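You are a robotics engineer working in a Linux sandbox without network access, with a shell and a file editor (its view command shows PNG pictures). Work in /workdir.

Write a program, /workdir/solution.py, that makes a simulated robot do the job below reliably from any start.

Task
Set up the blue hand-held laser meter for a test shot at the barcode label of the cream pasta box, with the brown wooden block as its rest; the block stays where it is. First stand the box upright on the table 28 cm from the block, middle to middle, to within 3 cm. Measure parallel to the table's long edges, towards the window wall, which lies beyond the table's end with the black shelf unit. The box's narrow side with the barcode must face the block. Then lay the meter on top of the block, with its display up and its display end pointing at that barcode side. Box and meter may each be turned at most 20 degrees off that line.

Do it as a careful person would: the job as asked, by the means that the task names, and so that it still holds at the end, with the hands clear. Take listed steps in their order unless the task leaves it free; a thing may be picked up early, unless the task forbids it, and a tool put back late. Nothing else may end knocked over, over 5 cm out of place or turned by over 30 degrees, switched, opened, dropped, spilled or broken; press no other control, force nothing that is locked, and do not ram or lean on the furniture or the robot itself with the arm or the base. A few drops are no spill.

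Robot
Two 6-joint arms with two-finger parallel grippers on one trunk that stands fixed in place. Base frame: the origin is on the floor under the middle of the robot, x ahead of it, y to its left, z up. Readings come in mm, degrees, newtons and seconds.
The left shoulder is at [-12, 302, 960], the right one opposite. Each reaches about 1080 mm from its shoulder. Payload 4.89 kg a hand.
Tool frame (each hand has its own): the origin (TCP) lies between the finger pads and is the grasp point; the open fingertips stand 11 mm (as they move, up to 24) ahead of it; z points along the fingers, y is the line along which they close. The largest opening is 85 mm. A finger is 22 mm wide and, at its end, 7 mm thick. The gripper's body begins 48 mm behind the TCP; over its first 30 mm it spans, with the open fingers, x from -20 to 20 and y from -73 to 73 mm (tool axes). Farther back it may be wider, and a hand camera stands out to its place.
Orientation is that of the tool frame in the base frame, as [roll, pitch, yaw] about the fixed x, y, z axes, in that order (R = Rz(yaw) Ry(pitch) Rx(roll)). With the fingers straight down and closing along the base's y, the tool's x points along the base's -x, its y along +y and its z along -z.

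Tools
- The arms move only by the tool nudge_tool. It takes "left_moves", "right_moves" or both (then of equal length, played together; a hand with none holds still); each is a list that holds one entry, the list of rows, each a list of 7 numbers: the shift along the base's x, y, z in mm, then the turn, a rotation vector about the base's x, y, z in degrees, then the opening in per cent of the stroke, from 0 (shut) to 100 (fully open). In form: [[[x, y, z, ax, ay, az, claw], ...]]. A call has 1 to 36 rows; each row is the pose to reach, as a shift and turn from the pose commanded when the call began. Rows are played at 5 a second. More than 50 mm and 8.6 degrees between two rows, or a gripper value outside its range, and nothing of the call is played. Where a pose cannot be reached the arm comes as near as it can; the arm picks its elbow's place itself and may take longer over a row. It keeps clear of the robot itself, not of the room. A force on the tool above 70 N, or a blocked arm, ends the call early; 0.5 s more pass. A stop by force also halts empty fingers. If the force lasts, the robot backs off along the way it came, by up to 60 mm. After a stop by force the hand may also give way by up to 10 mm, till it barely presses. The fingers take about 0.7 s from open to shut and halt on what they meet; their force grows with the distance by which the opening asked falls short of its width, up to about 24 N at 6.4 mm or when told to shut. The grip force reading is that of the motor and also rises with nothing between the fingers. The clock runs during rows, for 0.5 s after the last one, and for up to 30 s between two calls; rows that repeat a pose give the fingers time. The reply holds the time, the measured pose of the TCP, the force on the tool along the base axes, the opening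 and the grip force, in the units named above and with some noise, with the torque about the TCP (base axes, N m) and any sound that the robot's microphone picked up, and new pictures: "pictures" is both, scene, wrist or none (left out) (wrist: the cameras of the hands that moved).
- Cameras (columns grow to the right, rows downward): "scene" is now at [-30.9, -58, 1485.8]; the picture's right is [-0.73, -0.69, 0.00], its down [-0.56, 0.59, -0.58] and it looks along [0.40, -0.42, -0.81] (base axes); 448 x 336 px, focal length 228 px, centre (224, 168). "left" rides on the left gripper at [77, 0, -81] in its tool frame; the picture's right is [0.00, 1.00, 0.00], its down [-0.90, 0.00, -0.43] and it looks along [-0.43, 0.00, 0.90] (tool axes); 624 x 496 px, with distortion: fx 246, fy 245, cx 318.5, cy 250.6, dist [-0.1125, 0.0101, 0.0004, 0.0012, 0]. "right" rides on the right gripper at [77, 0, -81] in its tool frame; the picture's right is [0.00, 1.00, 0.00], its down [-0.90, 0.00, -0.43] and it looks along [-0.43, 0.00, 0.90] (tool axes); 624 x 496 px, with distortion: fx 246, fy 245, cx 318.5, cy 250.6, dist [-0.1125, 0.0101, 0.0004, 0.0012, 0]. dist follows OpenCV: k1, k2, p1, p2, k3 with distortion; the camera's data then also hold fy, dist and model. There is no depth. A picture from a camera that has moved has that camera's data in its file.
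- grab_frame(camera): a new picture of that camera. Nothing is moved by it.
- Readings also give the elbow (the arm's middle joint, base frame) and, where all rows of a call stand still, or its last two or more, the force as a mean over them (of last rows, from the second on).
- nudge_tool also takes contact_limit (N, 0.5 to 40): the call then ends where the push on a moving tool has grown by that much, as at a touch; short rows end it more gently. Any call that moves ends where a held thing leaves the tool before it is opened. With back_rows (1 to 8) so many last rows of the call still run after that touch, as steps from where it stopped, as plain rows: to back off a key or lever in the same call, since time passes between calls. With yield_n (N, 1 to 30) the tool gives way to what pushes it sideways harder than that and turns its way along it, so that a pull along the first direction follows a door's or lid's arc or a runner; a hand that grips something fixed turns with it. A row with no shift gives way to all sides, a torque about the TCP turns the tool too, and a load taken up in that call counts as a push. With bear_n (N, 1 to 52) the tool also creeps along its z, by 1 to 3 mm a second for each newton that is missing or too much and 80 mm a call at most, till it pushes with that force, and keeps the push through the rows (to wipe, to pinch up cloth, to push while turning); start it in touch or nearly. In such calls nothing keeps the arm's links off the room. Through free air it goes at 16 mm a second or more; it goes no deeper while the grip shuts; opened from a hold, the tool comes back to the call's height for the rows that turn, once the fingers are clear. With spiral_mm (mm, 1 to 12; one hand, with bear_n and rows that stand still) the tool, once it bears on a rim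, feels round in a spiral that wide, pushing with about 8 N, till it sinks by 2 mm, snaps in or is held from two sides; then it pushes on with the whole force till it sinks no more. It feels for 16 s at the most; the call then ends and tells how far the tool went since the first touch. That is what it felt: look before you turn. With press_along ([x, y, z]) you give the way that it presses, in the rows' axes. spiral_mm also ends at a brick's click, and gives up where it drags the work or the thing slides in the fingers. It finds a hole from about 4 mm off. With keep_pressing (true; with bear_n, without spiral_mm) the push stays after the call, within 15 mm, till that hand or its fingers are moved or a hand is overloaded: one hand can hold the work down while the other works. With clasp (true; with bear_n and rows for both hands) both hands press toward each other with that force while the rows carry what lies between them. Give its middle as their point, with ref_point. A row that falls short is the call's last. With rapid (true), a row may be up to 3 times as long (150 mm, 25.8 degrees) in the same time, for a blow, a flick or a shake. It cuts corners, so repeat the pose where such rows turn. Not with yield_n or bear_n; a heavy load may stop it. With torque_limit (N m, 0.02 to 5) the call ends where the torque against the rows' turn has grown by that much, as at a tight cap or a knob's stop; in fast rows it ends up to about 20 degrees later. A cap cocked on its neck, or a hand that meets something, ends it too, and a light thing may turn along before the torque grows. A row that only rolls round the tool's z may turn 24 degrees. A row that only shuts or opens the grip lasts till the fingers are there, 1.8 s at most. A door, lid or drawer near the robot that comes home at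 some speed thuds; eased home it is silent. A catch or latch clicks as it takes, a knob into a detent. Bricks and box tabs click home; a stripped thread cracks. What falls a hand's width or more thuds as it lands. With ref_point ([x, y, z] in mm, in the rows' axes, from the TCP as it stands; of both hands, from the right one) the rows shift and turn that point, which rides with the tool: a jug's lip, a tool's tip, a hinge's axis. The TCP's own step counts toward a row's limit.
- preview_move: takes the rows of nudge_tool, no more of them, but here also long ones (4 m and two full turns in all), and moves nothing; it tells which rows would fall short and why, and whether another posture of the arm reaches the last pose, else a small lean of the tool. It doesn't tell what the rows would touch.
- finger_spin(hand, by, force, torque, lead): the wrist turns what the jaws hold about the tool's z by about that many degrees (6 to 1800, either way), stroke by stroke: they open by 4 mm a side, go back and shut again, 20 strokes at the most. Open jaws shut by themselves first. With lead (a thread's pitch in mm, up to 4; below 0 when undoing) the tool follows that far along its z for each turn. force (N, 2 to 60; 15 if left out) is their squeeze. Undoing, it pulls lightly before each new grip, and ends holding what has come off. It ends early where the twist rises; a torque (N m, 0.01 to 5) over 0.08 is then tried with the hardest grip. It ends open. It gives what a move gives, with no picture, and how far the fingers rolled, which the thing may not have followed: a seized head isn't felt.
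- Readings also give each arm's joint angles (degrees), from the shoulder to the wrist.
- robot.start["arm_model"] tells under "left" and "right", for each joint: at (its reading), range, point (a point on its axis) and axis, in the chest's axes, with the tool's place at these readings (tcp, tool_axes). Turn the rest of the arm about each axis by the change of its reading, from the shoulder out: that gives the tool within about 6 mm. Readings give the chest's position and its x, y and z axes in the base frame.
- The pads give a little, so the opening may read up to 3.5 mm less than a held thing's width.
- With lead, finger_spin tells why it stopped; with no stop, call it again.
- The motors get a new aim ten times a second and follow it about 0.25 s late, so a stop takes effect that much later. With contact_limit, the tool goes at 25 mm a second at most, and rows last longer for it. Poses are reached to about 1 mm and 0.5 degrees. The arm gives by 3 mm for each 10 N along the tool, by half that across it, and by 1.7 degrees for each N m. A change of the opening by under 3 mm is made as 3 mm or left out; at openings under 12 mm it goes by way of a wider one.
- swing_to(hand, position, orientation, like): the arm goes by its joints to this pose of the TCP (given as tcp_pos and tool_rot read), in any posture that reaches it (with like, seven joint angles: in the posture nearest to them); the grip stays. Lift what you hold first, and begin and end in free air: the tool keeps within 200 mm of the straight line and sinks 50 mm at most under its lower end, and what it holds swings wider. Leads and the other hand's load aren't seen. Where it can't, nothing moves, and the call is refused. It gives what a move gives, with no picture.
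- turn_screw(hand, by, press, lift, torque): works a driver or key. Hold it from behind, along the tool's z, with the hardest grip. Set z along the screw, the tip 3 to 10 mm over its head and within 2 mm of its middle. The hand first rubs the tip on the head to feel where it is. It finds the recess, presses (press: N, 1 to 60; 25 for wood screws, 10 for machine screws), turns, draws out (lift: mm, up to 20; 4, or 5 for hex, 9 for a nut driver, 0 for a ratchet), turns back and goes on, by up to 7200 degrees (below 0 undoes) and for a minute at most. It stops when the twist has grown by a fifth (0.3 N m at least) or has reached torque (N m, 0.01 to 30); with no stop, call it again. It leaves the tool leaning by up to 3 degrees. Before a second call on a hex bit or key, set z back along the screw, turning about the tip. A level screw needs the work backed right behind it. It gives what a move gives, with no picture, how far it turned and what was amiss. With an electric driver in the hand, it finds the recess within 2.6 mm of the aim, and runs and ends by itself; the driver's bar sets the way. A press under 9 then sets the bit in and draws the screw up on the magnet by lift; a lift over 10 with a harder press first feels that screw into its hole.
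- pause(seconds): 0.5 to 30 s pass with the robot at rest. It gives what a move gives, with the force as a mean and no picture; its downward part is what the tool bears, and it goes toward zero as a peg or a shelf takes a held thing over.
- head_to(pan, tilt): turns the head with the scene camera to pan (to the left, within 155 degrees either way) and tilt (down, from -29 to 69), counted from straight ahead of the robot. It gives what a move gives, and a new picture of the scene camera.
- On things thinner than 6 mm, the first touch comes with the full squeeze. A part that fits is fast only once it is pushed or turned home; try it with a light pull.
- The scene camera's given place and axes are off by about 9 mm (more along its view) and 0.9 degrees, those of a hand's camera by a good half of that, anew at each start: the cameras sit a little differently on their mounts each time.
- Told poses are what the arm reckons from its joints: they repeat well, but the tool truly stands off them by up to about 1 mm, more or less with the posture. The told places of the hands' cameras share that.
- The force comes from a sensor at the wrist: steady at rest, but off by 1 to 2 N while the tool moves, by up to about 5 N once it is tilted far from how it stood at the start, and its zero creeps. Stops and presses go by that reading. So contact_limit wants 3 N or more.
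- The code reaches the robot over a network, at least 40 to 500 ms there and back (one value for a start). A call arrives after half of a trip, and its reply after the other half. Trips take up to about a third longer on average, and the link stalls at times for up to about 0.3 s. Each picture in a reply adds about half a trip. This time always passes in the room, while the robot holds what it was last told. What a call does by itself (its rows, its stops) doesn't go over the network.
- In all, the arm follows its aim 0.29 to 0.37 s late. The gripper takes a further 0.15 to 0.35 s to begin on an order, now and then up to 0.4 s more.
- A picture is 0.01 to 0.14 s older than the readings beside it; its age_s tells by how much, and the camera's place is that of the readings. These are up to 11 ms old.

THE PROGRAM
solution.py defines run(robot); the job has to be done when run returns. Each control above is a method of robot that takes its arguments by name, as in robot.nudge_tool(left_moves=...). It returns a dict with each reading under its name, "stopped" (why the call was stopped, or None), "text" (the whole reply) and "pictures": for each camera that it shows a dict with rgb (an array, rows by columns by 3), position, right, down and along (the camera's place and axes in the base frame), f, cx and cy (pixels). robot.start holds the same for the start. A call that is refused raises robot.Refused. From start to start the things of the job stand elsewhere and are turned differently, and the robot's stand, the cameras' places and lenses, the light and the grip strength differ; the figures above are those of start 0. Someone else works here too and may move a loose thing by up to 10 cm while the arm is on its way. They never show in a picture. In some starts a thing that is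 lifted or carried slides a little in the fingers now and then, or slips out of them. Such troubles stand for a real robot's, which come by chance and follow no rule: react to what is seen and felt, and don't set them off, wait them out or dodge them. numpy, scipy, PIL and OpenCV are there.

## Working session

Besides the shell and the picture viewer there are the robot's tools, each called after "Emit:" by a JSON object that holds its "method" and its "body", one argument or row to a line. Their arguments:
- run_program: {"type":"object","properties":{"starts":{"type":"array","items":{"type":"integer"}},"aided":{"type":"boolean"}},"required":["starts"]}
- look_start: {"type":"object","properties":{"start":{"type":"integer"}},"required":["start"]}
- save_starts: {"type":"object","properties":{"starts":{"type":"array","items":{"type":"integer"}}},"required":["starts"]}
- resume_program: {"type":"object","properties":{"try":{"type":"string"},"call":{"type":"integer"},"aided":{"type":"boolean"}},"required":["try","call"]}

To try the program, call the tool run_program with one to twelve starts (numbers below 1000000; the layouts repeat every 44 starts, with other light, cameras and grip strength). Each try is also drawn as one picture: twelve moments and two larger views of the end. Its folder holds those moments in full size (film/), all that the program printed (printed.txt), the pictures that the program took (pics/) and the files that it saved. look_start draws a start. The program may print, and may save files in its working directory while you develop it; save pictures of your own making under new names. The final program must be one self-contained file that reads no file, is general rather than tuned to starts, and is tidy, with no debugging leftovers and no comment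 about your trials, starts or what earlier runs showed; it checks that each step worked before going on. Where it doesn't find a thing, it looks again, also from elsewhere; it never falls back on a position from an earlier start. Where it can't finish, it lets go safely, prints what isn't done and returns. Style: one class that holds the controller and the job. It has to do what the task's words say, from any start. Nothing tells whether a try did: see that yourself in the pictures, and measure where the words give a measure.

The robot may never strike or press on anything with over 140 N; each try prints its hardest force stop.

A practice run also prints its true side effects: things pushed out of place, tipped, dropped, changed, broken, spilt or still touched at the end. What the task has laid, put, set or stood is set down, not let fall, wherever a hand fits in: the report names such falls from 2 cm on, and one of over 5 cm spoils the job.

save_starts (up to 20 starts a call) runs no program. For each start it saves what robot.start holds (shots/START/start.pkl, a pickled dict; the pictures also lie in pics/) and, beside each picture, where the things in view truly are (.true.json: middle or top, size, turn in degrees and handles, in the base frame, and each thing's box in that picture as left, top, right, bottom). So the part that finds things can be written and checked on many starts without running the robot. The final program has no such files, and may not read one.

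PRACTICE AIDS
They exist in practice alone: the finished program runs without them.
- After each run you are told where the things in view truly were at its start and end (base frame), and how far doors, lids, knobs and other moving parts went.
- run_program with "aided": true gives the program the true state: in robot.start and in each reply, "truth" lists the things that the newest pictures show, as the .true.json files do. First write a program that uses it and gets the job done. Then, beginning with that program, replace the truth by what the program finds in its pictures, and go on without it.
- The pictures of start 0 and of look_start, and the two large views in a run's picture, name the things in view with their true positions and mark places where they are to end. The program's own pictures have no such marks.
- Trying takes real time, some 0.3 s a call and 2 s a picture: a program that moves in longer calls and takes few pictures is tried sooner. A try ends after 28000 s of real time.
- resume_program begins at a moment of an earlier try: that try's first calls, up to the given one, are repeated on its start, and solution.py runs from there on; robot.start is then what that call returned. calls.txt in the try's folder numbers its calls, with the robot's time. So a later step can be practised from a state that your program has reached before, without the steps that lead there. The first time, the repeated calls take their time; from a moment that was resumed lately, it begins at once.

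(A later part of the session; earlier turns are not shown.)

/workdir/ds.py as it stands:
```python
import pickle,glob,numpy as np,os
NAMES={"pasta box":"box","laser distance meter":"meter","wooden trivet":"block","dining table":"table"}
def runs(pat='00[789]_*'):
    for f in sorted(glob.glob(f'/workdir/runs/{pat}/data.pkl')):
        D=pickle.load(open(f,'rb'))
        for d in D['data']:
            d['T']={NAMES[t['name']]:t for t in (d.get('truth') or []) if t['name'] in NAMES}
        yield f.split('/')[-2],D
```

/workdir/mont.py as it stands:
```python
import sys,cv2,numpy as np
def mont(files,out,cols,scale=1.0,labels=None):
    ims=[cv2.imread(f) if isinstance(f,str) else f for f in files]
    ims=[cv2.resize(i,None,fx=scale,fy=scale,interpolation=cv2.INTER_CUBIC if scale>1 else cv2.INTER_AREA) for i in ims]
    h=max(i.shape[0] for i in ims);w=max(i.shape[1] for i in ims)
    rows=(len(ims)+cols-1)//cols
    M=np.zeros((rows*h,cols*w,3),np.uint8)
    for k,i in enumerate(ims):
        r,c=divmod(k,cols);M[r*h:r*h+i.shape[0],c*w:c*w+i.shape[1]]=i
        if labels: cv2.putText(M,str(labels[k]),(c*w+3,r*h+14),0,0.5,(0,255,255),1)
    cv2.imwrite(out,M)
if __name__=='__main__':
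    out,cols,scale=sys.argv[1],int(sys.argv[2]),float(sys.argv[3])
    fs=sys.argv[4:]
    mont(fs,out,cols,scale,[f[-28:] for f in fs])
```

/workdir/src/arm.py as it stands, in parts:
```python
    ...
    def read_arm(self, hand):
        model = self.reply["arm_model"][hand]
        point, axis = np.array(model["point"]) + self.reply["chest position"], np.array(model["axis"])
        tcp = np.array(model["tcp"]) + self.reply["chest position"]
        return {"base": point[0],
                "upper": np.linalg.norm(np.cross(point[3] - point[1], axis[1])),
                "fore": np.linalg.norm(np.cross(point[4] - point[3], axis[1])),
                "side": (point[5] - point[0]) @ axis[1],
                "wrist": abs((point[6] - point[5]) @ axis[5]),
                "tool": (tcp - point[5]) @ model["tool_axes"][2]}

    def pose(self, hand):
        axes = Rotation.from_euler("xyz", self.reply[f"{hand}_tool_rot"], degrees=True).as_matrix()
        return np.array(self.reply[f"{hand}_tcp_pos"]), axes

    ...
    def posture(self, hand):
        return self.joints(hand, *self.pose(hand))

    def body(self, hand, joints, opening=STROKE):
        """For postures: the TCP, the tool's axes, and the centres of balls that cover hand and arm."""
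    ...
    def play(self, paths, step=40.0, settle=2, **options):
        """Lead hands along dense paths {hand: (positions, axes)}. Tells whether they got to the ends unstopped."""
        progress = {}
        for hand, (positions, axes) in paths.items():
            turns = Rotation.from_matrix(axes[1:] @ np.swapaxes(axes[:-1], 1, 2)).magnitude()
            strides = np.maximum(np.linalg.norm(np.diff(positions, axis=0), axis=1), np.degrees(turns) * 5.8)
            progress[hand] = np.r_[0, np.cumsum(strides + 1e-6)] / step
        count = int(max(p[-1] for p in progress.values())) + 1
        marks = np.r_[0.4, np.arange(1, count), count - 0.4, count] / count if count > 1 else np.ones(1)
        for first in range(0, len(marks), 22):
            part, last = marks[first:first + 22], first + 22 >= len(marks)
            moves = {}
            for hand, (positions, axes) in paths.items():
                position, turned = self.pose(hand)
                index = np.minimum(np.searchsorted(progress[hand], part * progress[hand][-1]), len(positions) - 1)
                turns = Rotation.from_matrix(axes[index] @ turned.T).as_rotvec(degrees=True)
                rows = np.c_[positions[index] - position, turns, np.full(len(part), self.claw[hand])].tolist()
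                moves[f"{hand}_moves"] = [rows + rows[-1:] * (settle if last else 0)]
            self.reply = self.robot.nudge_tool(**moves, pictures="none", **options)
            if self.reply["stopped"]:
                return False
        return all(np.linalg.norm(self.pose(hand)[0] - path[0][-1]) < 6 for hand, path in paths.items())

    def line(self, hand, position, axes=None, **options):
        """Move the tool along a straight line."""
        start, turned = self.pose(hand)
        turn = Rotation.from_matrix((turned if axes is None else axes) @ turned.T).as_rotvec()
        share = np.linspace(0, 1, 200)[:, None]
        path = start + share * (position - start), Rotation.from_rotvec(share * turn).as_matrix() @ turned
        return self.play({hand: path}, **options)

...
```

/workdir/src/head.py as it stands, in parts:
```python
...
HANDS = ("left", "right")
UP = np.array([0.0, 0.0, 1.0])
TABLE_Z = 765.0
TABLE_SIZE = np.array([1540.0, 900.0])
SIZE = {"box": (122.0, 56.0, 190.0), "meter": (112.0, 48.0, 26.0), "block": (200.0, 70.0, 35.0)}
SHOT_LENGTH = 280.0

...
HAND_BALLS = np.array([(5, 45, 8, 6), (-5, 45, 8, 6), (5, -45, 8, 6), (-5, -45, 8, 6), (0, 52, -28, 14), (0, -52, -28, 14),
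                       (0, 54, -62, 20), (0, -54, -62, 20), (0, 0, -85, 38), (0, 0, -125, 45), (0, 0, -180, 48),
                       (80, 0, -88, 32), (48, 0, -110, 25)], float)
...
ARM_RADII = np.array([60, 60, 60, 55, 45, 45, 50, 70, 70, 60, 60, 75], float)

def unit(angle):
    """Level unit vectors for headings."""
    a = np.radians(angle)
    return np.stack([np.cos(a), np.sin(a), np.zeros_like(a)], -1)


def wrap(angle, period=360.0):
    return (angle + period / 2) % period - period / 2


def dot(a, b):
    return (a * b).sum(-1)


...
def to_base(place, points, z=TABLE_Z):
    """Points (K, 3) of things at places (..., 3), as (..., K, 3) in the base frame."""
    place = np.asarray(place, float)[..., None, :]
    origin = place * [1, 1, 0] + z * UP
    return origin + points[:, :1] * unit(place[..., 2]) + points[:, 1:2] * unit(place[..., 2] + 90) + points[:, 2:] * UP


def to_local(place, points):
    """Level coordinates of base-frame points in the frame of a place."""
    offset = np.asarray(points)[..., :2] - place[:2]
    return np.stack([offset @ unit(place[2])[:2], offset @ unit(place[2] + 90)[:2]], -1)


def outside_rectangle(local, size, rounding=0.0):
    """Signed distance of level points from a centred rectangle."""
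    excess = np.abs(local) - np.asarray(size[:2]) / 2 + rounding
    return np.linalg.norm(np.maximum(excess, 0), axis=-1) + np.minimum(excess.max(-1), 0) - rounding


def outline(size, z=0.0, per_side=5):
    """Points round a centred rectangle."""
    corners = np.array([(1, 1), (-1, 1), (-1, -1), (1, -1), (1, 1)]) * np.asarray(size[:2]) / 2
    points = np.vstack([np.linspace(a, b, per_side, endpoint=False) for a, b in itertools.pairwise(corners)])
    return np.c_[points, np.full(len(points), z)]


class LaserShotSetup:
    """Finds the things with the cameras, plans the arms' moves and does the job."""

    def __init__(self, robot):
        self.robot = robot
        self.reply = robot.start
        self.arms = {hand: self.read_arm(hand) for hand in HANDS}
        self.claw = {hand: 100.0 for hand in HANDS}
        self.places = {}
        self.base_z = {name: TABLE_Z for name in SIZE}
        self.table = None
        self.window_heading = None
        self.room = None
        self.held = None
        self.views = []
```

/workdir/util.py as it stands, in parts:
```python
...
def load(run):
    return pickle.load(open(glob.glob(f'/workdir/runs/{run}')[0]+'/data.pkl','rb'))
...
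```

View /workdir/v/s.png

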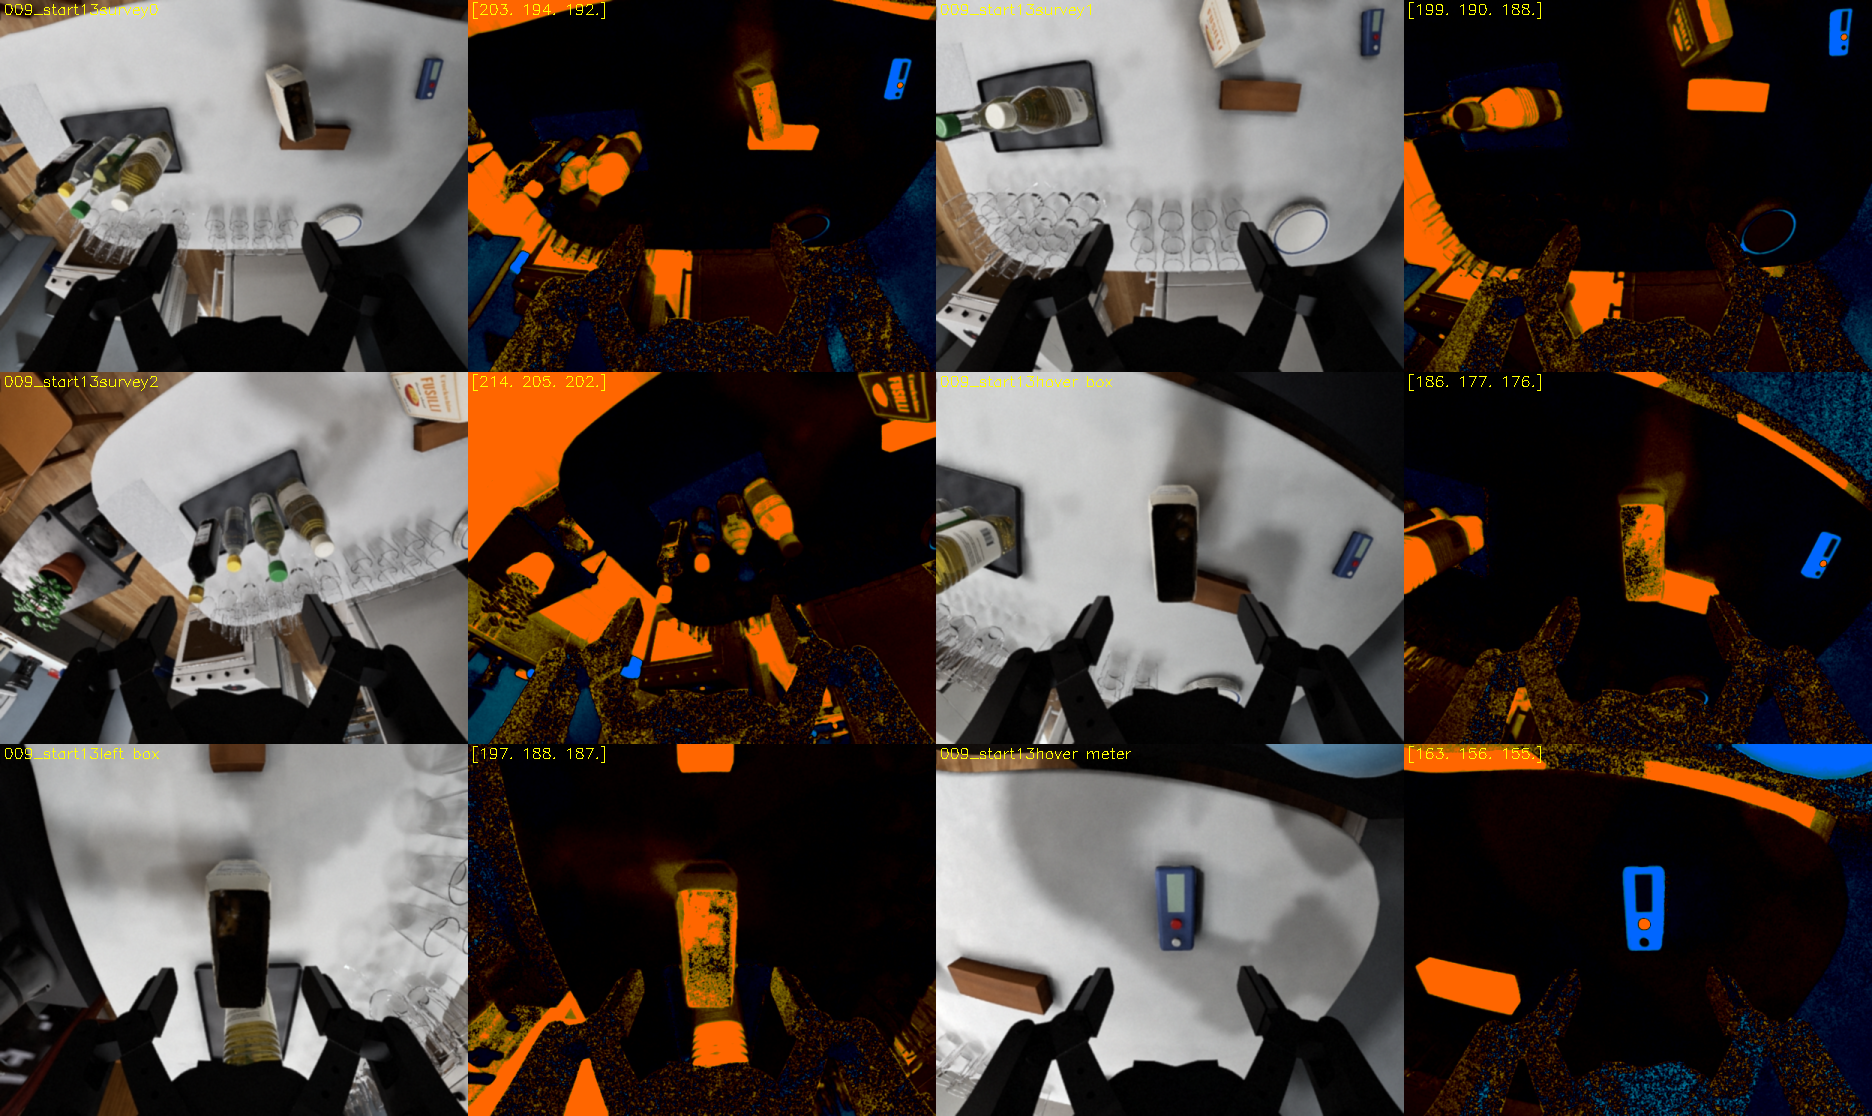

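```bash
cd /workdir; cp -r src src_aided; python3 - <<'E'
s=open('src/head.py').read()
s=s.replace('''TABLE_SIZE = np.array([1540.0, 900.0])
SIZE = {"box": (122.0, 56.0, 190.0), "meter": (112.0, 48.0, 26.0), "block": (200.0, 70.0, 35.0)}
''','''TABLE_SIZE = (1540.0, 900.0, 0.0)
TABLE_ROUNDING = 120.0
SIZE = {"box": (122.0, 56.0, 190.0), "meter": (112.0, 48.0, 26.0), "block": (200.0, 70.0, 35.0)}
''')
s=s.replace('''

def unit(angle):''','''
# Every picture is redrawn as if taken through this ideal lens.
CANVAS = (860, 650)
LENS = np.array([[250.0, 0.0, 430.0], [0.0, 250.0, 325.0], [0.0, 0.0, 1.0]])

# The outline by which a thing is known: length, width, rounding of the corners, lowest and highest level.
SHAPE = {"table": (1540.0, 900.0, TABLE_ROUNDING, 0.0, 0.0), "block": (200.0, 70.0, 2.0, 0.0, 35.0),
         "meter": (112.0, 48.0, 7.0, 2.0, 24.0), "box": (112.0, 44.0, 4.0, 190.0, 190.0)}


def unit(angle):''',1)
s=s.replace('''

class LaserShotSetup:''','''

def ramp(values, low, high):
    """0 at low and beyond, 1 at high and beyond."""
    return np.clip((values - low) / (high - low), 0, 1)


def shape_points(length, width, rounding, low, high):
    """Corner points of an upright prism with rounded corners."""
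    angles = (np.arange(0, 360, 90)[:, None] + np.linspace(0, 90, 5)).ravel()
    centres = np.repeat([(1, 1, 0), (-1, 1, 0), (-1, -1, 0), (1, -1, 0)], 5, 0) * (length / 2 - rounding, width / 2 - rounding, 0)
    return np.vstack([centres + rounding * unit(angles) + z * UP for z in (low, high)])


def project(view, points):
    """Pixels of base-frame points; far outside the picture for those behind the lens."""
    ahead = (points - view["position"]) @ view["axes"] @ LENS.T
    return np.where(ahead[..., 2:] > 5, ahead[..., :2] / np.maximum(ahead[..., 2:], 5), -1e4)


def sample(image, pixels):
    """An image's values at pixels; NaN where nothing was seen."""
    grid = pixels.reshape(len(pixels), -1, 2).astype(np.float32)
    return cv2.remap(image, grid, None, cv2.INTER_LINEAR, borderValue=np.nan).reshape(pixels.shape[:-1])


def seen_mean(values, axis=None, blank=0.0):
    """The mean of the values that are not NaN."""
    count = np.isfinite(values).sum(axis)
    return np.where(count > 0, np.nansum(values, axis) / np.maximum(count, 1), blank)


def level_grid(centre, reach, step):
    """A square of points on the table's plane; columns run along x and rows along y."""
    axis = np.arange(-(reach // step), reach // step + 1) * step
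    return np.stack([*np.meshgrid(centre[0] + axis, centre[1] + axis), np.full((len(axis),) * 2, TABLE_Z)], -1)


class LaserShotSetup:''',1)
open('src/head.py','w').write(s)
E
cat > src/see.py <<'E'

    # ------------------------------------------------------------------ seeing

    def look(self, hand):
        """A new view from a hand's camera: its pose, and maps of how well each pixel suits each thing."""
        picture = self.robot.grab_frame(camera=hand)["pictures"][hand]
        lens = np.array([[picture["f"], 0, picture["cx"]], [0, picture.get("fy", picture["f"]), picture["cy"]], [0, 0, 1]])
        sources = cv2.initUndistortRectifyMap(lens, np.array(picture.get("dist", np.zeros(5))), None, LENS, CANVAS, cv2.CV_32FC1)
        colour = cv2.GaussianBlur(picture["rgb"].astype(np.float32), (0, 0), 0.6)
        colour = cv2.remap(colour, *sources, cv2.INTER_LINEAR, borderValue=(np.nan,) * 3)
        view = {"hand": hand, "position": np.array(picture["position"], float),
                "axes": np.column_stack([picture["right"], picture["down"], picture["along"]])}
        colour[self.robot_pixels(view)] = np.nan
        pixels = colour[::4, ::4].reshape(-1, 3)
        pixels = pixels[np.ptp(pixels, axis=1) < 0.2 * pixels.max(1)]
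        if len(pixels):
            colour /= np.median(pixels[pixels[:, 1] >= np.percentile(pixels[:, 1], 60)], axis=0) + 1
        red, green, blue = np.moveaxis(colour, -1, 0)
        light, warmth = (red + green + blue) / 3, (red - blue) / (red + blue + 0.06)
        view.update(light=light,
                    table=ramp(light, 0.3, 0.55) * ramp(np.abs(warmth), 0.16, 0.06),
                    block=ramp(warmth, 0.08, 0.3) * ramp(light, 0.02, 0.06),
                    meter=ramp(-warmth, 0.03, 0.2) * ramp(light, 0.02, 0.06),
                    box=ramp(np.sqrt(light), 0.8, 0.3),
                    card=ramp(warmth, 0.01, 0.06),
                    red=ramp((red - green) / (red + green + 0.06), 0.1, 0.3))
        return view

    def robot_pixels(self, view):
        """Where a view shows the camera's own gripper or the arms."""
        mask = np.zeros(CANVAS[::-1], np.uint8)
        position, axes = self.pose(view["hand"])
        half = self.reply[f"{view['hand']}_opening"] / 2
        tip = np.interp(half, (0, 25, 43), (24, 20, 11)) + 5
        parts = [((-20, 20), (-80, 80), (-95, -44))]
        for side in (1, -1):
            parts += [((-15, 15), (side * (half - 4), side * (half + 18)), (tip - 45, tip)),
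                      ((-22, 22), (side * (half - 14), side * (half + 34)), (-60, tip - 38))]
        for part in parts:
            corners = position + np.array(list(itertools.product(*part))) @ axes.T
            cv2.fillConvexPoly(mask, cv2.convexHull(project(view, corners).astype(np.int32)), 1)
        surface = np.array([p for p in itertools.product((-1, 0, 1), repeat=3) if any(p)], float)
        surface /= np.linalg.norm(surface, axis=1, keepdims=True)
        for hand in HANDS:
            balls = zip(self.body(hand, self.posture(hand))[2], np.r_[HAND_BALLS[:, 3], ARM_RADII] + 12)
            for centre, radius in list(balls)[len(HAND_BALLS) + 1 if hand == view["hand"] else 0:]:
                pixels = project(view, centre + radius * surface)
                if pixels.min() > -1e4:
                    cv2.fillConvexPoly(mask, cv2.convexHull(pixels.astype(np.int32)), 1)
        return mask > 0

    def evidence(self, name, view):
        """A view's map for a thing, blank where other things may stand in front of it."""
        image = view[name].copy()
        for other in {"table": SIZE, "block": ("box", "meter"), "meter": ("box",), "box": ()}[name]:
            if other in self.places:
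                length, width, height = SIZE[other]
                pixels = project(view, to_base(self.places[other], shape_points(length + 8, width + 8, 0, 0, height + 4), self.base_z[other]))
                if pixels.min() > -1e4:
                    cv2.fillConvexPoly(image, cv2.convexHull(pixels.astype(np.int32)), np.nan)
        return image

    def candidates(self, name, views, images, centre, reach, z):
        """The likeliest places of a thing, from the views laid over each other at the level of its outline."""
        length, width, rounding, low, high = SHAPE[name]
        step = 20 if name == "table" else 5
        grid = level_grid(centre, reach + length / 2, step)

        def layer(maps, level):
            values = [sample(image, project(view, grid + (z + level - TABLE_Z) * UP)) for view, image in zip(views, maps)]
            return seen_mean(2 * np.array(values) - 1, 0).astype(np.float32)

        top = layer(images, 0.3 * low + 0.7 * high)
        below = np.mean([layer([view["card"] for view in views], level) for level in (20, 80, 140)], 0) if name == "box" else None
        kernel_points, yaws = level_grid((0, 0), 0.65 * length + 30, step), np.arange(0, 180, 3 if name == "table" else 10)
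        scores = []
        for yaw in yaws:
            outside = outside_rectangle(to_local(np.array([0.0, 0.0, yaw]), kernel_points), (length, width), rounding)
            inner, ring = (outside < 0).astype(np.float32), ((outside > step) & (outside < 4.5 * step)).astype(np.float32)
            score = cv2.filter2D(top, -1, inner / inner.sum() - ring / ring.sum(), borderType=cv2.BORDER_CONSTANT)
            if below is not None:
                score += cv2.filter2D(below, -1, inner / inner.sum() - 0.5 * ring / ring.sum(), borderType=cv2.BORDER_CONSTANT)
            scores.append(score)
        best, turn = np.max(scores, 0), np.argmax(scores, 0)
        best[np.abs(grid[..., :2] - centre[:2]).max(-1) > reach] = 0
        if name != "table":
            best[outside_rectangle(to_local(self.table, grid), TABLE_SIZE, TABLE_ROUNDING) > -10] = 0
        found = []
        while len(found) < 4 and best.max() > 0.3:
            peak = np.unravel_index(best.argmax(), best.shape)
            found.append(np.r_[grid[peak][:2], yaws[turn[peak]]])
            best[np.linalg.norm(grid - grid[peak], axis=-1) < 0.4 * length] = 0
        return found

    @staticmethod
    def edge_marks(view, image, shape, place, z, span):
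        """Points of a thing's outline in a view, each with the nearest edge across it: pixel, normal and contrast."""
        corners = project(view, to_base(place, shape, z))
        ahead = corners[:, 0] > -1e4
        order = np.flatnonzero(ahead)[cv2.convexHull(corners[ahead].astype(np.float32), returnPoints=False).ravel()] if ahead.all() else np.arange(len(shape) // 2)
        loop = shape[np.r_[order, order[0]]]
        run = np.r_[0, np.cumsum(np.linalg.norm(np.diff(loop, axis=0), axis=1) + 1e-6)]
        marks = np.linspace(0, run[-1], 120, endpoint=False)
        points, onward = (np.stack([np.interp(marks + d, run, column) for column in loop.T], -1) for d in (0, 0.5))
        pixels = project(view, to_base(place, points, z))
        along = project(view, to_base(place, onward, z)) - pixels
        normals = along[:, ::-1] * (1, -1) / (np.linalg.norm(along, axis=1, keepdims=True) + 1e-9)
        normals *= np.sign(dot(normals, pixels - project(view, to_base(place, 0.9 * points + 0.1 * shape.mean(0), z))))[:, None]
        offsets = np.arange(-span - 2, span + 2.1, 0.5)
        profiles = sample(image, pixels[:, None] + offsets[:, None] * normals[:, None])
        steps = sum(profiles[:, k:len(offsets) - 8 + k] * weight for k, weight in enumerate((.25, .25, .25, .25, 0, -.25, -.25, -.25, -.25)))
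        usable = np.isfinite(steps[:, 2 * span])
        steps = np.nan_to_num(steps) * (1 - 0.3 * (offsets[4:-4] / span) ** 2)
        near_peak = np.abs(np.arange(steps.shape[1]) - steps.argmax(1)[:, None]) <= 2
        weights = np.maximum(steps - 0.6 * steps.max(1, keepdims=True), 0) * near_peak + 1e-9 * near_peak
        edges = pixels + (weights @ offsets[4:-4] / weights.sum(1))[:, None] * normals
        return points[usable], edges[usable], normals[usable], steps.max(1)[usable]

    def fit(self, name, views, images, place, z):
        """Pull a place onto the edges in the views. Gives it with the share of the outline confirmed, and the amount seen."""
        shape = shape_points(*SHAPE[name])
        for span in (16, 8, 4, 3):
            marks = [self.edge_marks(view, image, shape, place, z, span) for view, image in zip(views, images)]
            contrast = np.concatenate([mark[3] for mark in marks])
            if len(contrast) < 20:
                return place, 0.0, 0.0
            start = place

            def misses(trial):
                return np.concatenate([dot(project(view, to_base(trial, points, z)) - edges, normals)
                                       for view, (points, edges, normals, _) in zip(views, marks)])

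            place = least_squares(lambda trial: np.r_[misses(trial) * ramp(contrast, 0.08, 0.4), (trial - start) / 30], start,
                                  loss="cauchy", f_scale=span / 3, xtol=1e-5).x
        confirmed = ramp(contrast, 0.08, 0.25) * ramp(np.abs(misses(place)), 3.5, 2.0)
        return place, confirmed.mean(), len(contrast) / 120
E
cat > vtest.py <<'E'
import sys,time,pickle,numpy as np,cv2,importlib
from ds import *
import dev as S
class Rb:
    def __init__(s,start): s.start=start
    def grab_frame(s,camera): return {'pictures':{camera:s.pic}}
START=pickle.load(open('/workdir/shots/0/start.pkl','rb'))
def job(run=None):
    k=int(run.split('start')[1])%44 if run else 0
    return S.LaserShotSetup(Rb(pickle.load(open(f'/workdir/shots/{k}/start.pkl','rb'))))
def view(j,d):
    j.robot.pic=d['picture'];j.reply=d['reply'];return j.look(d['camera'])
def tp(t): return np.array([*t.get('centre',t.get('top'))[:2],t['yaw']])
def err(p,t,per=180): e=p-t;e[2]=S.wrap(e[2],per);return e
def show(v,key='light'):
    im=v[key] if isinstance(key,str) else key
    o=cv2.cvtColor((np.clip(np.nan_to_num(im),0,1.2)/1.2*255).astype(np.uint8),cv2.COLOR_GRAY2BGR);o[~np.isfinite(im)]=(90,0,0);return o
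def draw(o,v,name,place,z=765,col=(0,0,255)):
    px=S.project(v,S.to_base(place,S.shape_points(*S.SHAPE[name]),z))
    if px.min()>-1e4: cv2.polylines(o,[(cv2.convexHull(px.astype(np.float32))*8).astype(np.int32)],True,col,1,cv2.LINE_AA,3)
E
cat src/head.py src/arm.py src/see.py > dev.py; cat > t1.py <<'E'
from vtest import *
from mont import mont
ims=[]
for run,idx in(('009_start0',(1,4,9,11,19,7)),('009_start13',(0,8,16))):
  for r,D in runs(run):
    j=job(r)
    for i in idx:
        d=D['data'][i];t=time.time();v=view(j,d);print(time.time()-t);o=show(v)
        for n,t in d['T'].items(): draw(o,v,n,tp(t),t['foot_top_z'][0] if n!='table' else 765)
        ims.append(o)
mont(ims,'v/s.png',3,0.75)
E
python3 t1.py
```

```text
0.03561758995056152
0.0313413143157959
0.024578332901000977
0.024812698364257812
0.03052210807800293
0.027603626251220703
0.030717134475708008
0.027168750762939453
0.027456045150756836
```

View /workdir/v/s.png

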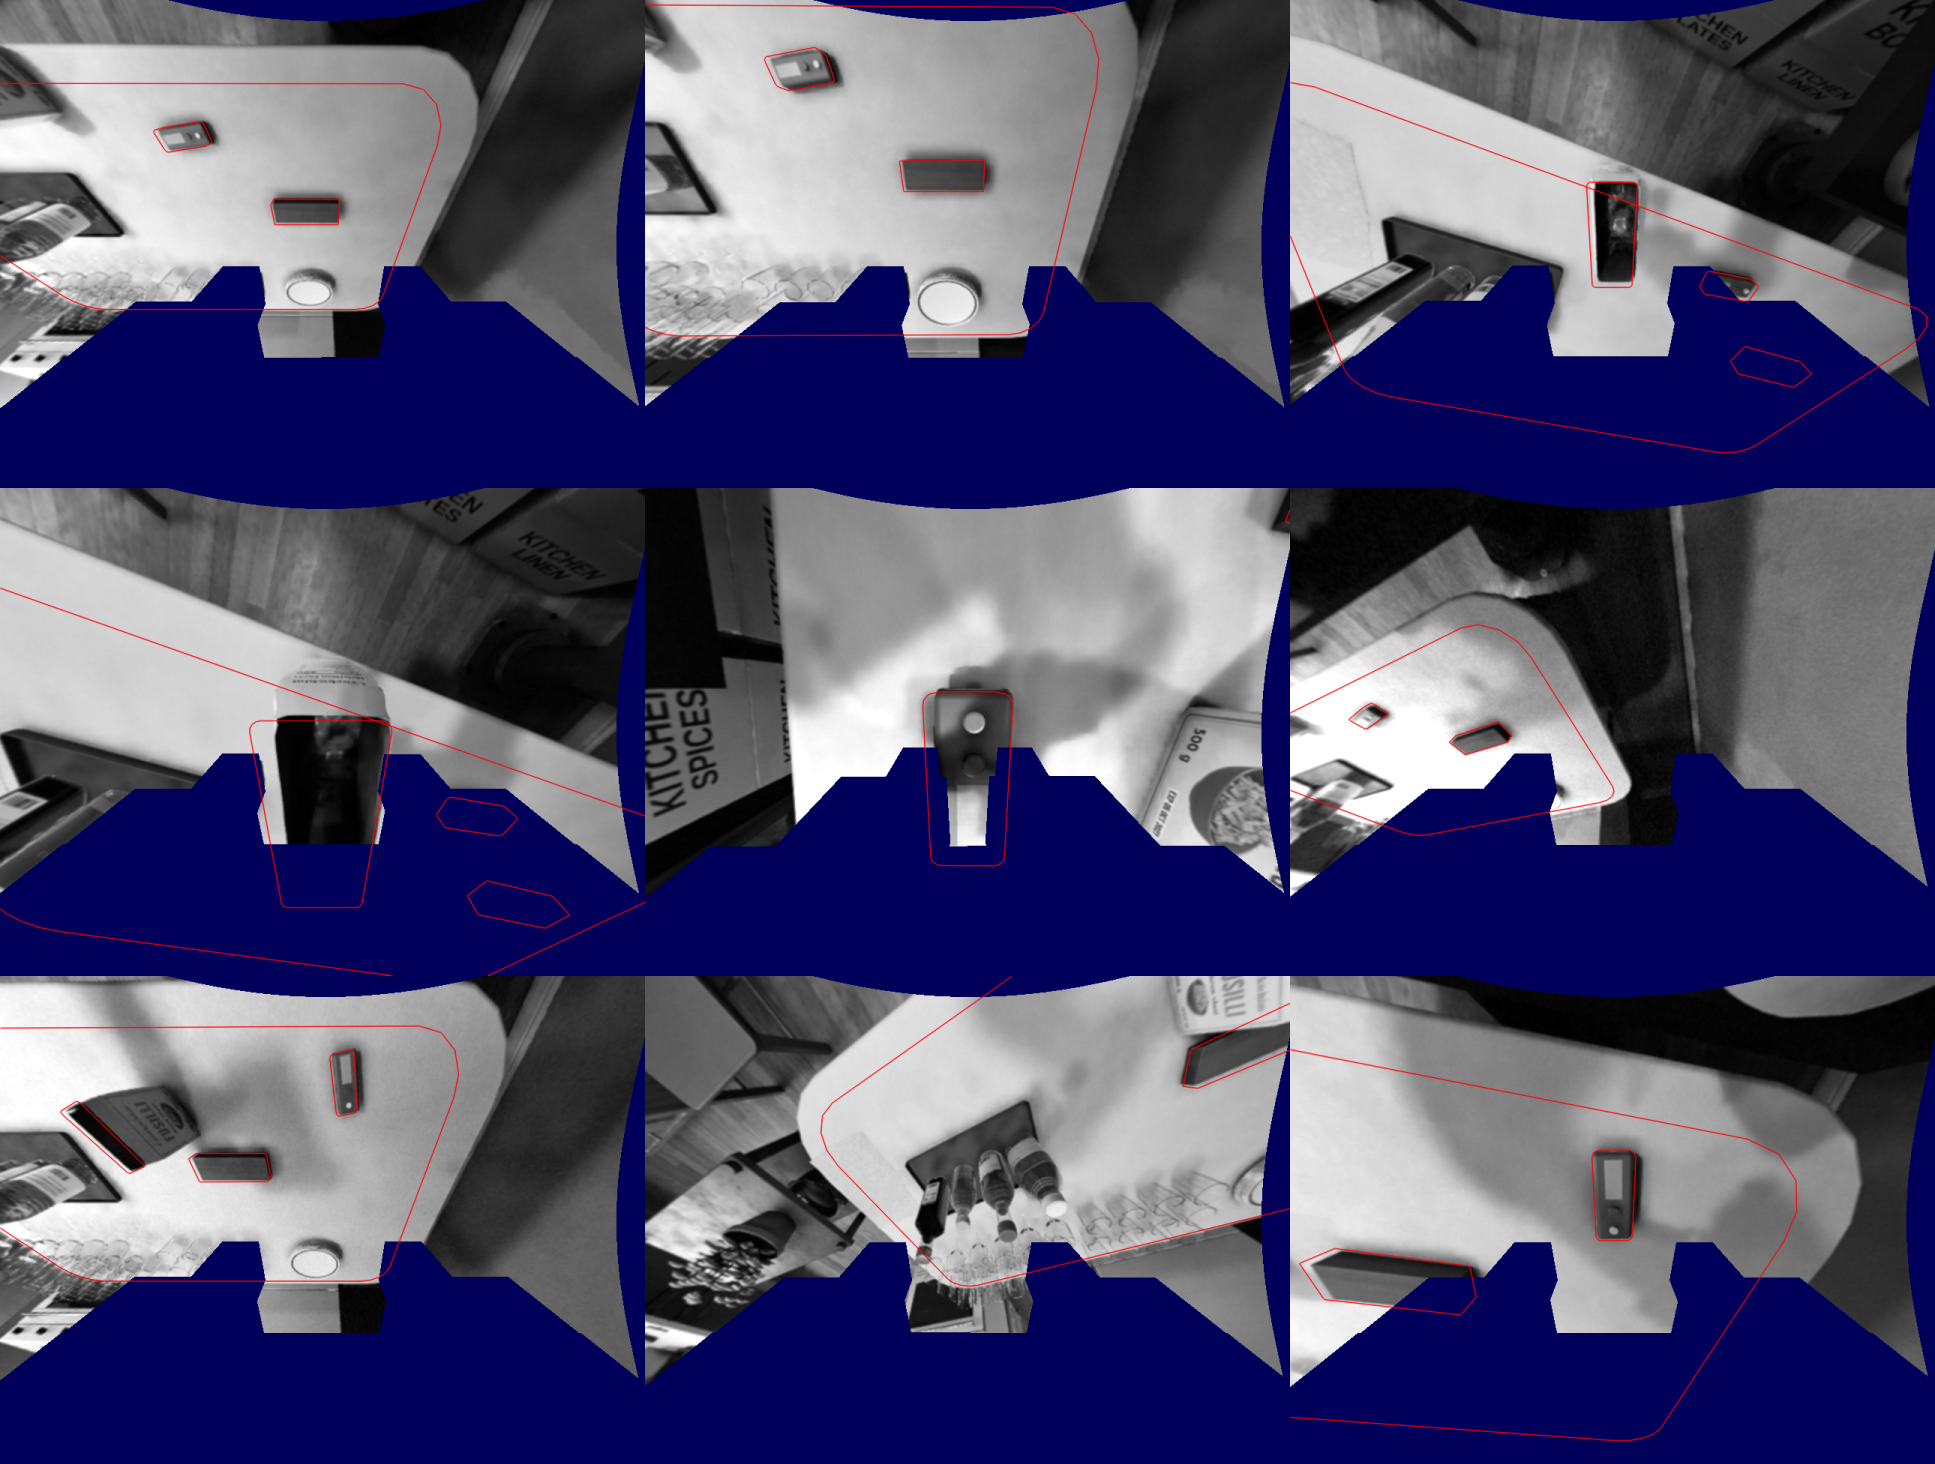

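```bash
cd /workdir; cat > t2.py <<'E'
from vtest import *
from mont import mont
ims=[]
for run in('007_start0','007_start13','007_start11','007_start1'):
  for r,D in runs(run):
    j=job(r);vs=[view(j,d) for d in D['data'] if d['camera']!='scene']
    g=np.stack([*np.meshgrid(np.arange(-1000,1000,2.),np.arange(-650,650,2.)),np.zeros((650,1000))],-1)
    P=S.to_base(D['table'],g.reshape(-1,3)).reshape(g.shape)
    L=np.array([S.sample(v['table'],S.project(v,P)) for v in vs]);m=S.seen_mean(L,0,np.nan)
    o=show(None,m.astype(np.float32))
    for x in range(-900,901,100): cv2.line(o,((x+1000)//2,0),((x+1000)//2,650),(0,140,0),1)
    for y in range(-600,601,100): cv2.line(o,(0,(y+650)//2),(1000,(y+650)//2),(0,140,0),1)
    pts=S.shape_points(1700,1030,170,0,0)[:20,:2];cv2.polylines(o,[((pts+[1000,650])/2).astype(np.int32)],True,(0,0,255))
    ims.append(o)
mont(ims,'v/s.png',2,0.95)
E
python3 t2.py
```

```text
(no output)
```

View /workdir/v/s.png

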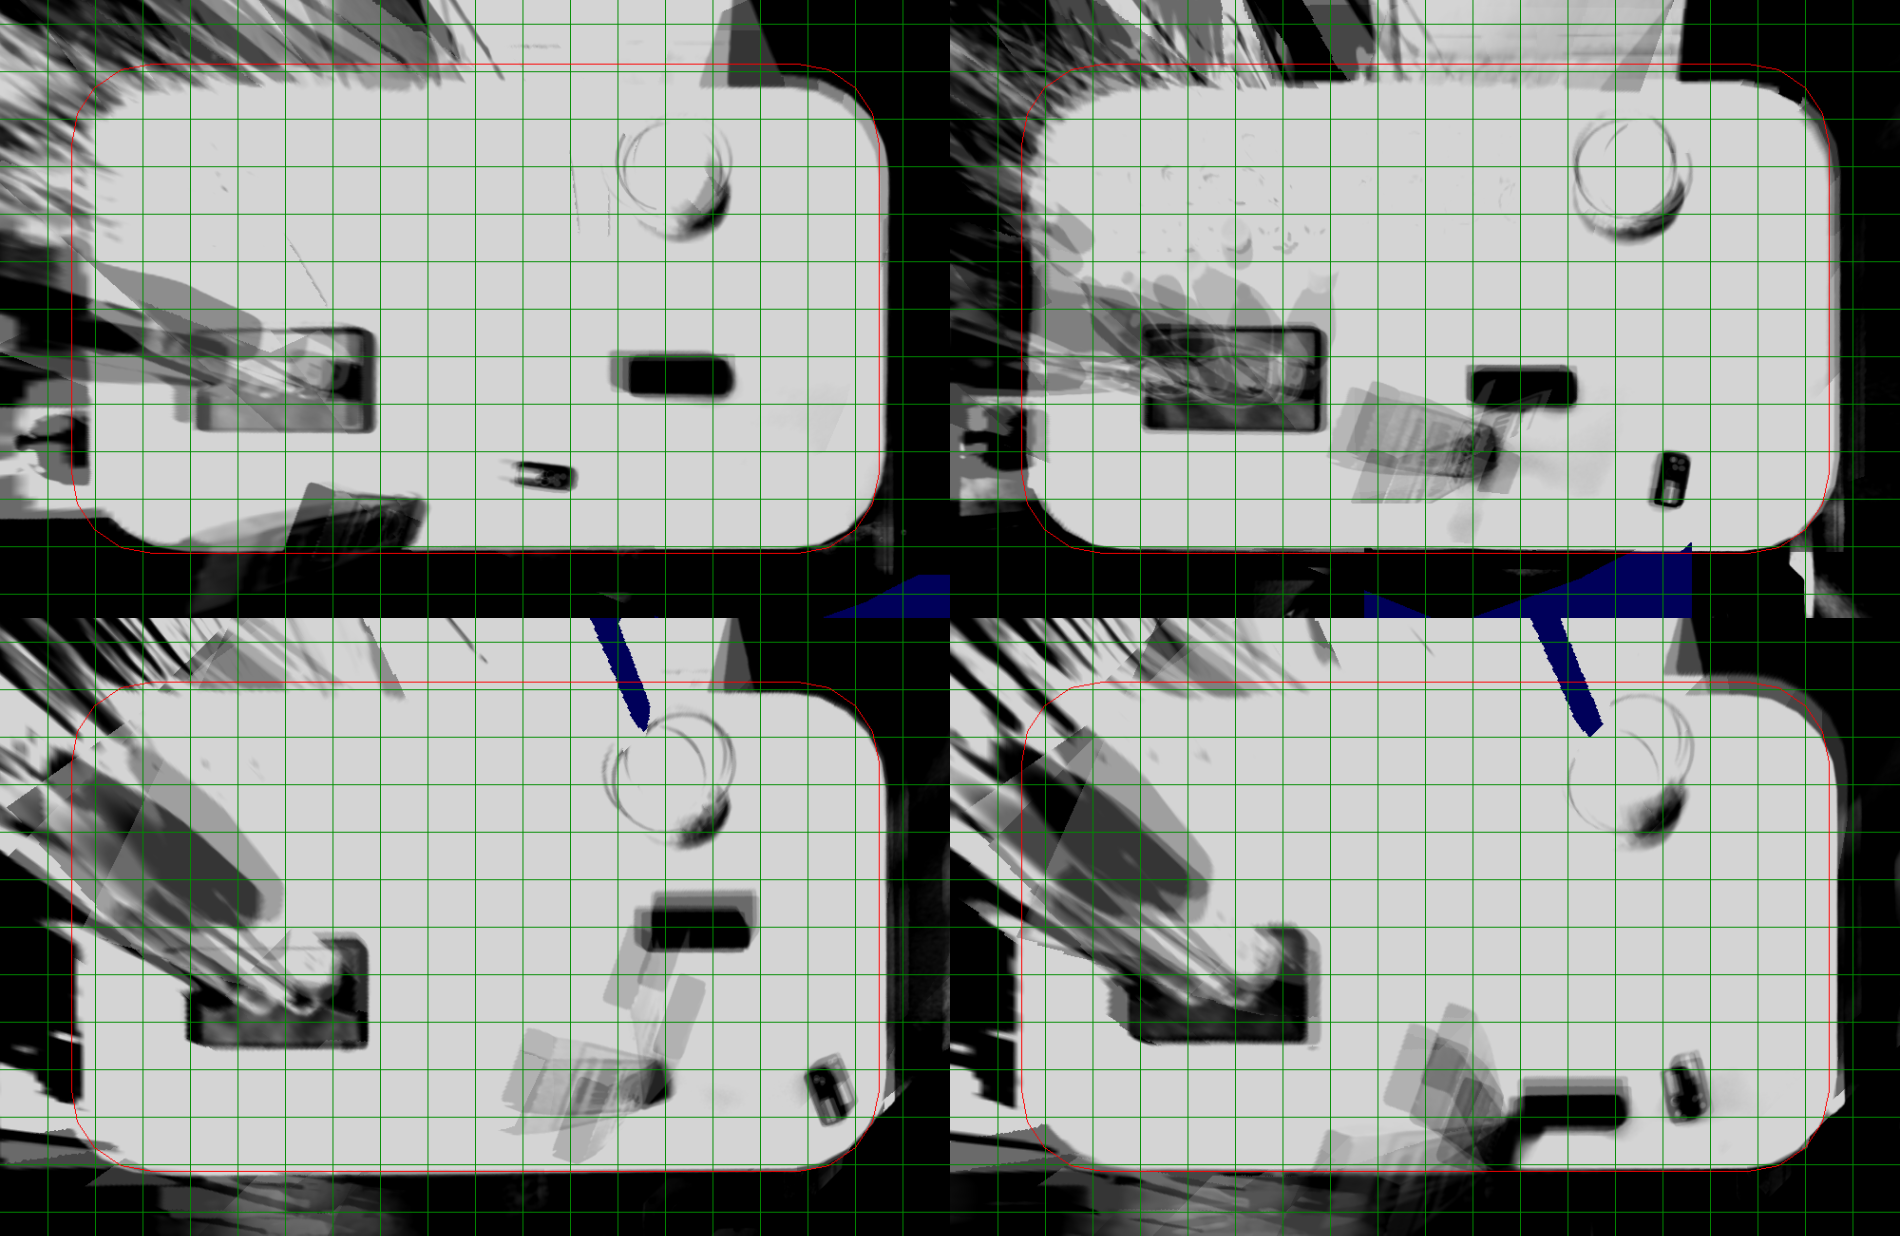

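```bash
cd /workdir; python3 - <<'E'
s=open('src/head.py').read()
s=s.replace('''TABLE_SIZE = (1540.0, 900.0, 0.0)
TABLE_ROUNDING = 120.0''','''TABLE_SIZE = (1700.0, 1000.0)
TABLE_ROUNDING = 190.0''').replace('(1540.0, 900.0, TABLE_ROUNDING','(*TABLE_SIZE, TABLE_ROUNDING')
open('src/head.py','w').write(s)
E
cat src/head.py src/arm.py src/see.py > dev.py; cat > t3.py <<'E'
from vtest import *
np.set_printoptions(precision=1,suppress=True,linewidth=200)
for r,D in runs('007*'):
    j=job(r);ds=[d for d in D['data'] if d['camera']!='scene' and d['tag'].startswith('survey')]
    vs=[view(j,d) for d in ds];T={}
    for d in D['data']: T.update(d['T'])
    out=r[4:]
    for name in('table','box','meter','block'):
        t=time.time();ims=[j.evidence(name,v) for v in vs]
        cs=j.candidates(name,vs,ims,np.array([700.,-200]),900,765.)
        res=[j.fit(name,vs,ims,c,765.) for c in cs]
        res.sort(key=lambda x:-x[1])
        print(r[4:],name,' | '.join(f"{err(p,tp(T[name]))} q{q:.2f} n{n:.1f}" for p,q,n in res[:3]),f'{time.time()-t:.1f}s')
        if name=='table': j.table=res[0][0]
        elif res: j.places[name]=res[0][0]
E
python3 t3.py
```

```text
start0 table [-7.1 12.  -0.3] q0.65 n2.6 | [ -4.1 695.8  -0.3] q0.17 n2.9 | [749.9 337.5  86.9] q0.17 n2.6 0.4s
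start0 box [ 3.2 11.6 -3.7] q0.69 n1.0 | [ 321.7 -173.6   81.3] q0.48 n1.3 | [22.5 57.7 78.5] q0.48 n1.0 0.6s
start0 meter [ 0.4  4.2 -0.4] q0.82 n4.3 | [-4.9 55.3 -3. ] q0.41 n4.6 | [787. -10.  32.] q0.00 n0.0 0.3s
start0 block [-0.5  2.4  0.3] q0.81 n6.0 | [-0.9 51.8  0.2] q0.46 n6.0 | [ -0.6 -50.3  -0.2] q0.46 n6.0 0.4s
start1 table [-19.    5.4  -0. ] q0.60 n2.8 | [ 460.9 -467.7    1.5] q0.29 n1.9 | [462.4 520.4 -82.6] q0.16 n2.5 0.4s
start1 box [3.2 1.4 0.7] q0.71 n5.4 | [ 401.2 -463.   -28.6] q0.51 n0.7 | [ 234.7 -294.1   61.3] q0.38 n1.3 0.5s
start1 meter [-1.5  0.5  0.1] q0.63 n6.0 | [-44.7  10.6 -88.7] q0.27 n6.0 | [670.1 406.2 -82.9] q0.08 n1.1 0.3s
start1 block [-3.4  4.1 -0.9] q0.82 n5.8 | [ 36.5 -36.7  -0.5] q0.59 n4.6 | [-52.7  54.9  -0.7] q0.41 n6.0 0.4s
start11 table [-24.   -2.1  -0.5] q0.73 n2.9 | [-445.1  432.5   -1.1] q0.45 n2.4 | [ 433.2 -464.9   -0.1] q0.34 n2.2 0.4s
start11 box [ -2.6 -14.    1.8] q0.68 n5.5 | [ 479.5 -753.1  -26. ] q0.60 n0.7 | [ 310.2 -578.    61.5] q0.38 n1.2 0.5s
start11 meter [-3.5 -4.7  0.2] q0.55 n4.9 | [39.4 22.3 10.2] q0.23 n5.5 | [845.5 312.3 -10.7] q0.19 n0.9 0.4s
start11 block [ 1.4 -4.1 -0.7] q0.92 n5.6 | [-36.1  34.6  -0.7] q0.46 n5.8 | [ 45.6 -48.4  -0.3] q0.45 n5.5 0.4s
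start13 table [-5.4 22.5  0.4] q0.60 n2.5 | [   6.3 -750.6    1.4] q0.24 n2.2 | [617.3 318.7  84.7] q0.16 n2.5 0.4s
start13 box [-3.8  4.8  0.8] q0.62 n4.1 | [ 131.5 -349.7   -9.8] q0.33 n4.4 | [-40.2  32.9  83. ] q0.30 n3.2 0.6s
start13 meter [-3.   6.2  0.5] q0.65 n4.3 | [48.7 15.3 -0.4] q0.28 n5.0 | [807. 261.  10.] q0.00 n0.2 0.3s
start13 block [-2.5 -1.8 -0. ] q0.83 n5.2 | [-2.4 61.4 -0.3] q0.49 n5.0 | [ -2.6 -53.9   0. ] q0.46 n5.3 0.4s
start19 table [-10.5  17.1   0.5] q0.52 n2.7 | [-471.   437.6    2.8] q0.30 n2.4 | [ 459.1 -441.5    0.8] q0.26 n1.8 0.4s
start19 box [-16.6   8.4  -1.7] q0.66 n1.9 | [-15.    7.7   0.8] q0.66 n1.9 | [  4.6 -40.7  65. ] q0.53 n1.2 0.6s
start19 meter [-1.8  4.4  0.8] q0.95 n6.0 | [-49.6 -14.9  -0.4] q0.41 n5.9 | [744. 418.  -2.] q0.00 n0.0 0.3s
start19 block [-4.1  5.   0.9] q0.86 n6.0 | [-49.5  50.6  -1.1] q0.45 n6.0 | [  547.5 -1149.9   -10.9] q0.44 n1.1 0.4s
start2 table [-21.9   1.   -0.2] q0.67 n2.9 | [-433.6  423.    -1.2] q0.42 n2.5 | [ 453.2 -475.9   -0.1] q0.36 n2.0 0.4s
start2 box [ 2.  -3.9  1.6] q0.78 n5.9 | [-12.  -40.8   4.5] q0.44 n6.0 | [ 320.8 -399.    60.1] q0.39 n1.3 0.6s
start2 meter [-1.3  0.9 -0.3] q0.97 n6.0 | [-18.8 -46.5  -0.4] q0.43 n5.8 | [16.4 49.4  0. ] q0.40 n6.0 0.3s
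start2 block [ 1.7 -2.3 -0. ] q0.99 n5.5 | [ 47.1 -48.   -0.2] q0.53 n5.1 | [-45.9  45.8  -0.4] q0.47 n5.8 0.4s
start3 table [-21.6   3.6  -0.4] q0.78 n2.8 | [-454.7  444.8   -0.5] q0.50 n2.4 | [482.7 508.1 -82. ] q0.17 n2.4 0.4s
start3 box [15.4 -5.9  1. ] q0.92 n3.5 | [ 47.1  27.6 -20.8] q0.51 n3.2 | [-31.1 -18.6 -89.8] q0.29 n4.0 0.6s
start3 meter [ 7.  -5.3 -0.1] q0.75 n6.0 | [18.8 46.5  0.3] q0.28 n6.0 | [575.4 543.3  40.1] q0.06 n1.7 0.4s
start3 block [ 8.4 -3.4  0.6] q0.91 n6.0 | [ 50.2 -45.    0.7] q0.51 n5.6 | [-32.9  36.8  -0.1] q0.48 n6.0 0.5s
start30 table [-2.2 23.   0. ] q0.53 n2.8 | [  -2.2 -645.5    0. ] q0.22 n2.5 | [626.8 321.5  84.5] q0.15 n2.4 0.4s
start30 box [ 4.2 -3.2 -0.5] q0.67 n3.8 | [ -83.5 -800.4   69.5] q0.38 n1.0 | [ 220.  -606.8   76.9] q0.35 n3.9 0.5s
start30 meter [ 7.5  2.9 -0.2] q0.64 n5.0 | [675. 323.  88.] q0.00 n0.3 | [735. 348.  78.] q0.00 n0.0 0.3s
start30 block [8.7 0.7 0.8] q0.61 n5.7 | [ 624.9 -440.4    1.2] q0.49 n1.8 | [ -0.9 -38.3   0.5] q0.30 n5.8 0.4s
start33 table [-24.6  10.9   0.6] q0.72 n2.7 | [-458.2  435.8    0.6] q0.45 n2.4 | [441.9 496.  -79. ] q0.14 n2.5 0.3s
start33 box [-3.6  0.3  1.8] q0.66 n5.0 | [ 150.1 -336.7   61.9] q0.42 n1.4 | [ 150.1 -336.8   61.9] q0.42 n1.4 0.5s
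start33 meter [-8.4  2.4  0.1] q0.67 n6.0 | [51.7 15.1 -9.2] q0.30 n6.0 | [596.2 629.2  -4.2] q0.26 n1.0 0.4s
start33 block [-6.6  5.5  0.4] q0.90 n5.9 | [ 25.4 -25.5   0.6] q0.56 n5.5 | [-42.2  41.1   0.2] q0.49 n6.0 0.4s
start8 table [-12.    4.5   0.6] q0.71 n2.8 | [-459.3  445.2    0.4] q0.44 n2.4 | [ 539.  -529.6    1.2] q0.33 n1.6 0.4s
start8 box [-6.5  3.9  0.2] q0.74 n5.0 | [ 345.  -542.2   61.4] q0.50 n1.0 | [ 178.9 -319.1   61.5] q0.40 n1.5 0.6s
start8 meter [-6.8  0.3 -4.1] q0.63 n5.2 | [46.7  5.9  0.7] q0.31 n6.0 | [810.7 470.4  -3.3] q0.17 n1.0 0.4s
start8 block [-5.4  8.3  0.9] q0.83 n4.2 | [ 6.9 -4.   1.8] q0.75 n4.0 | [-42.8  45.3   0.2] q0.48 n4.8 0.4s
```

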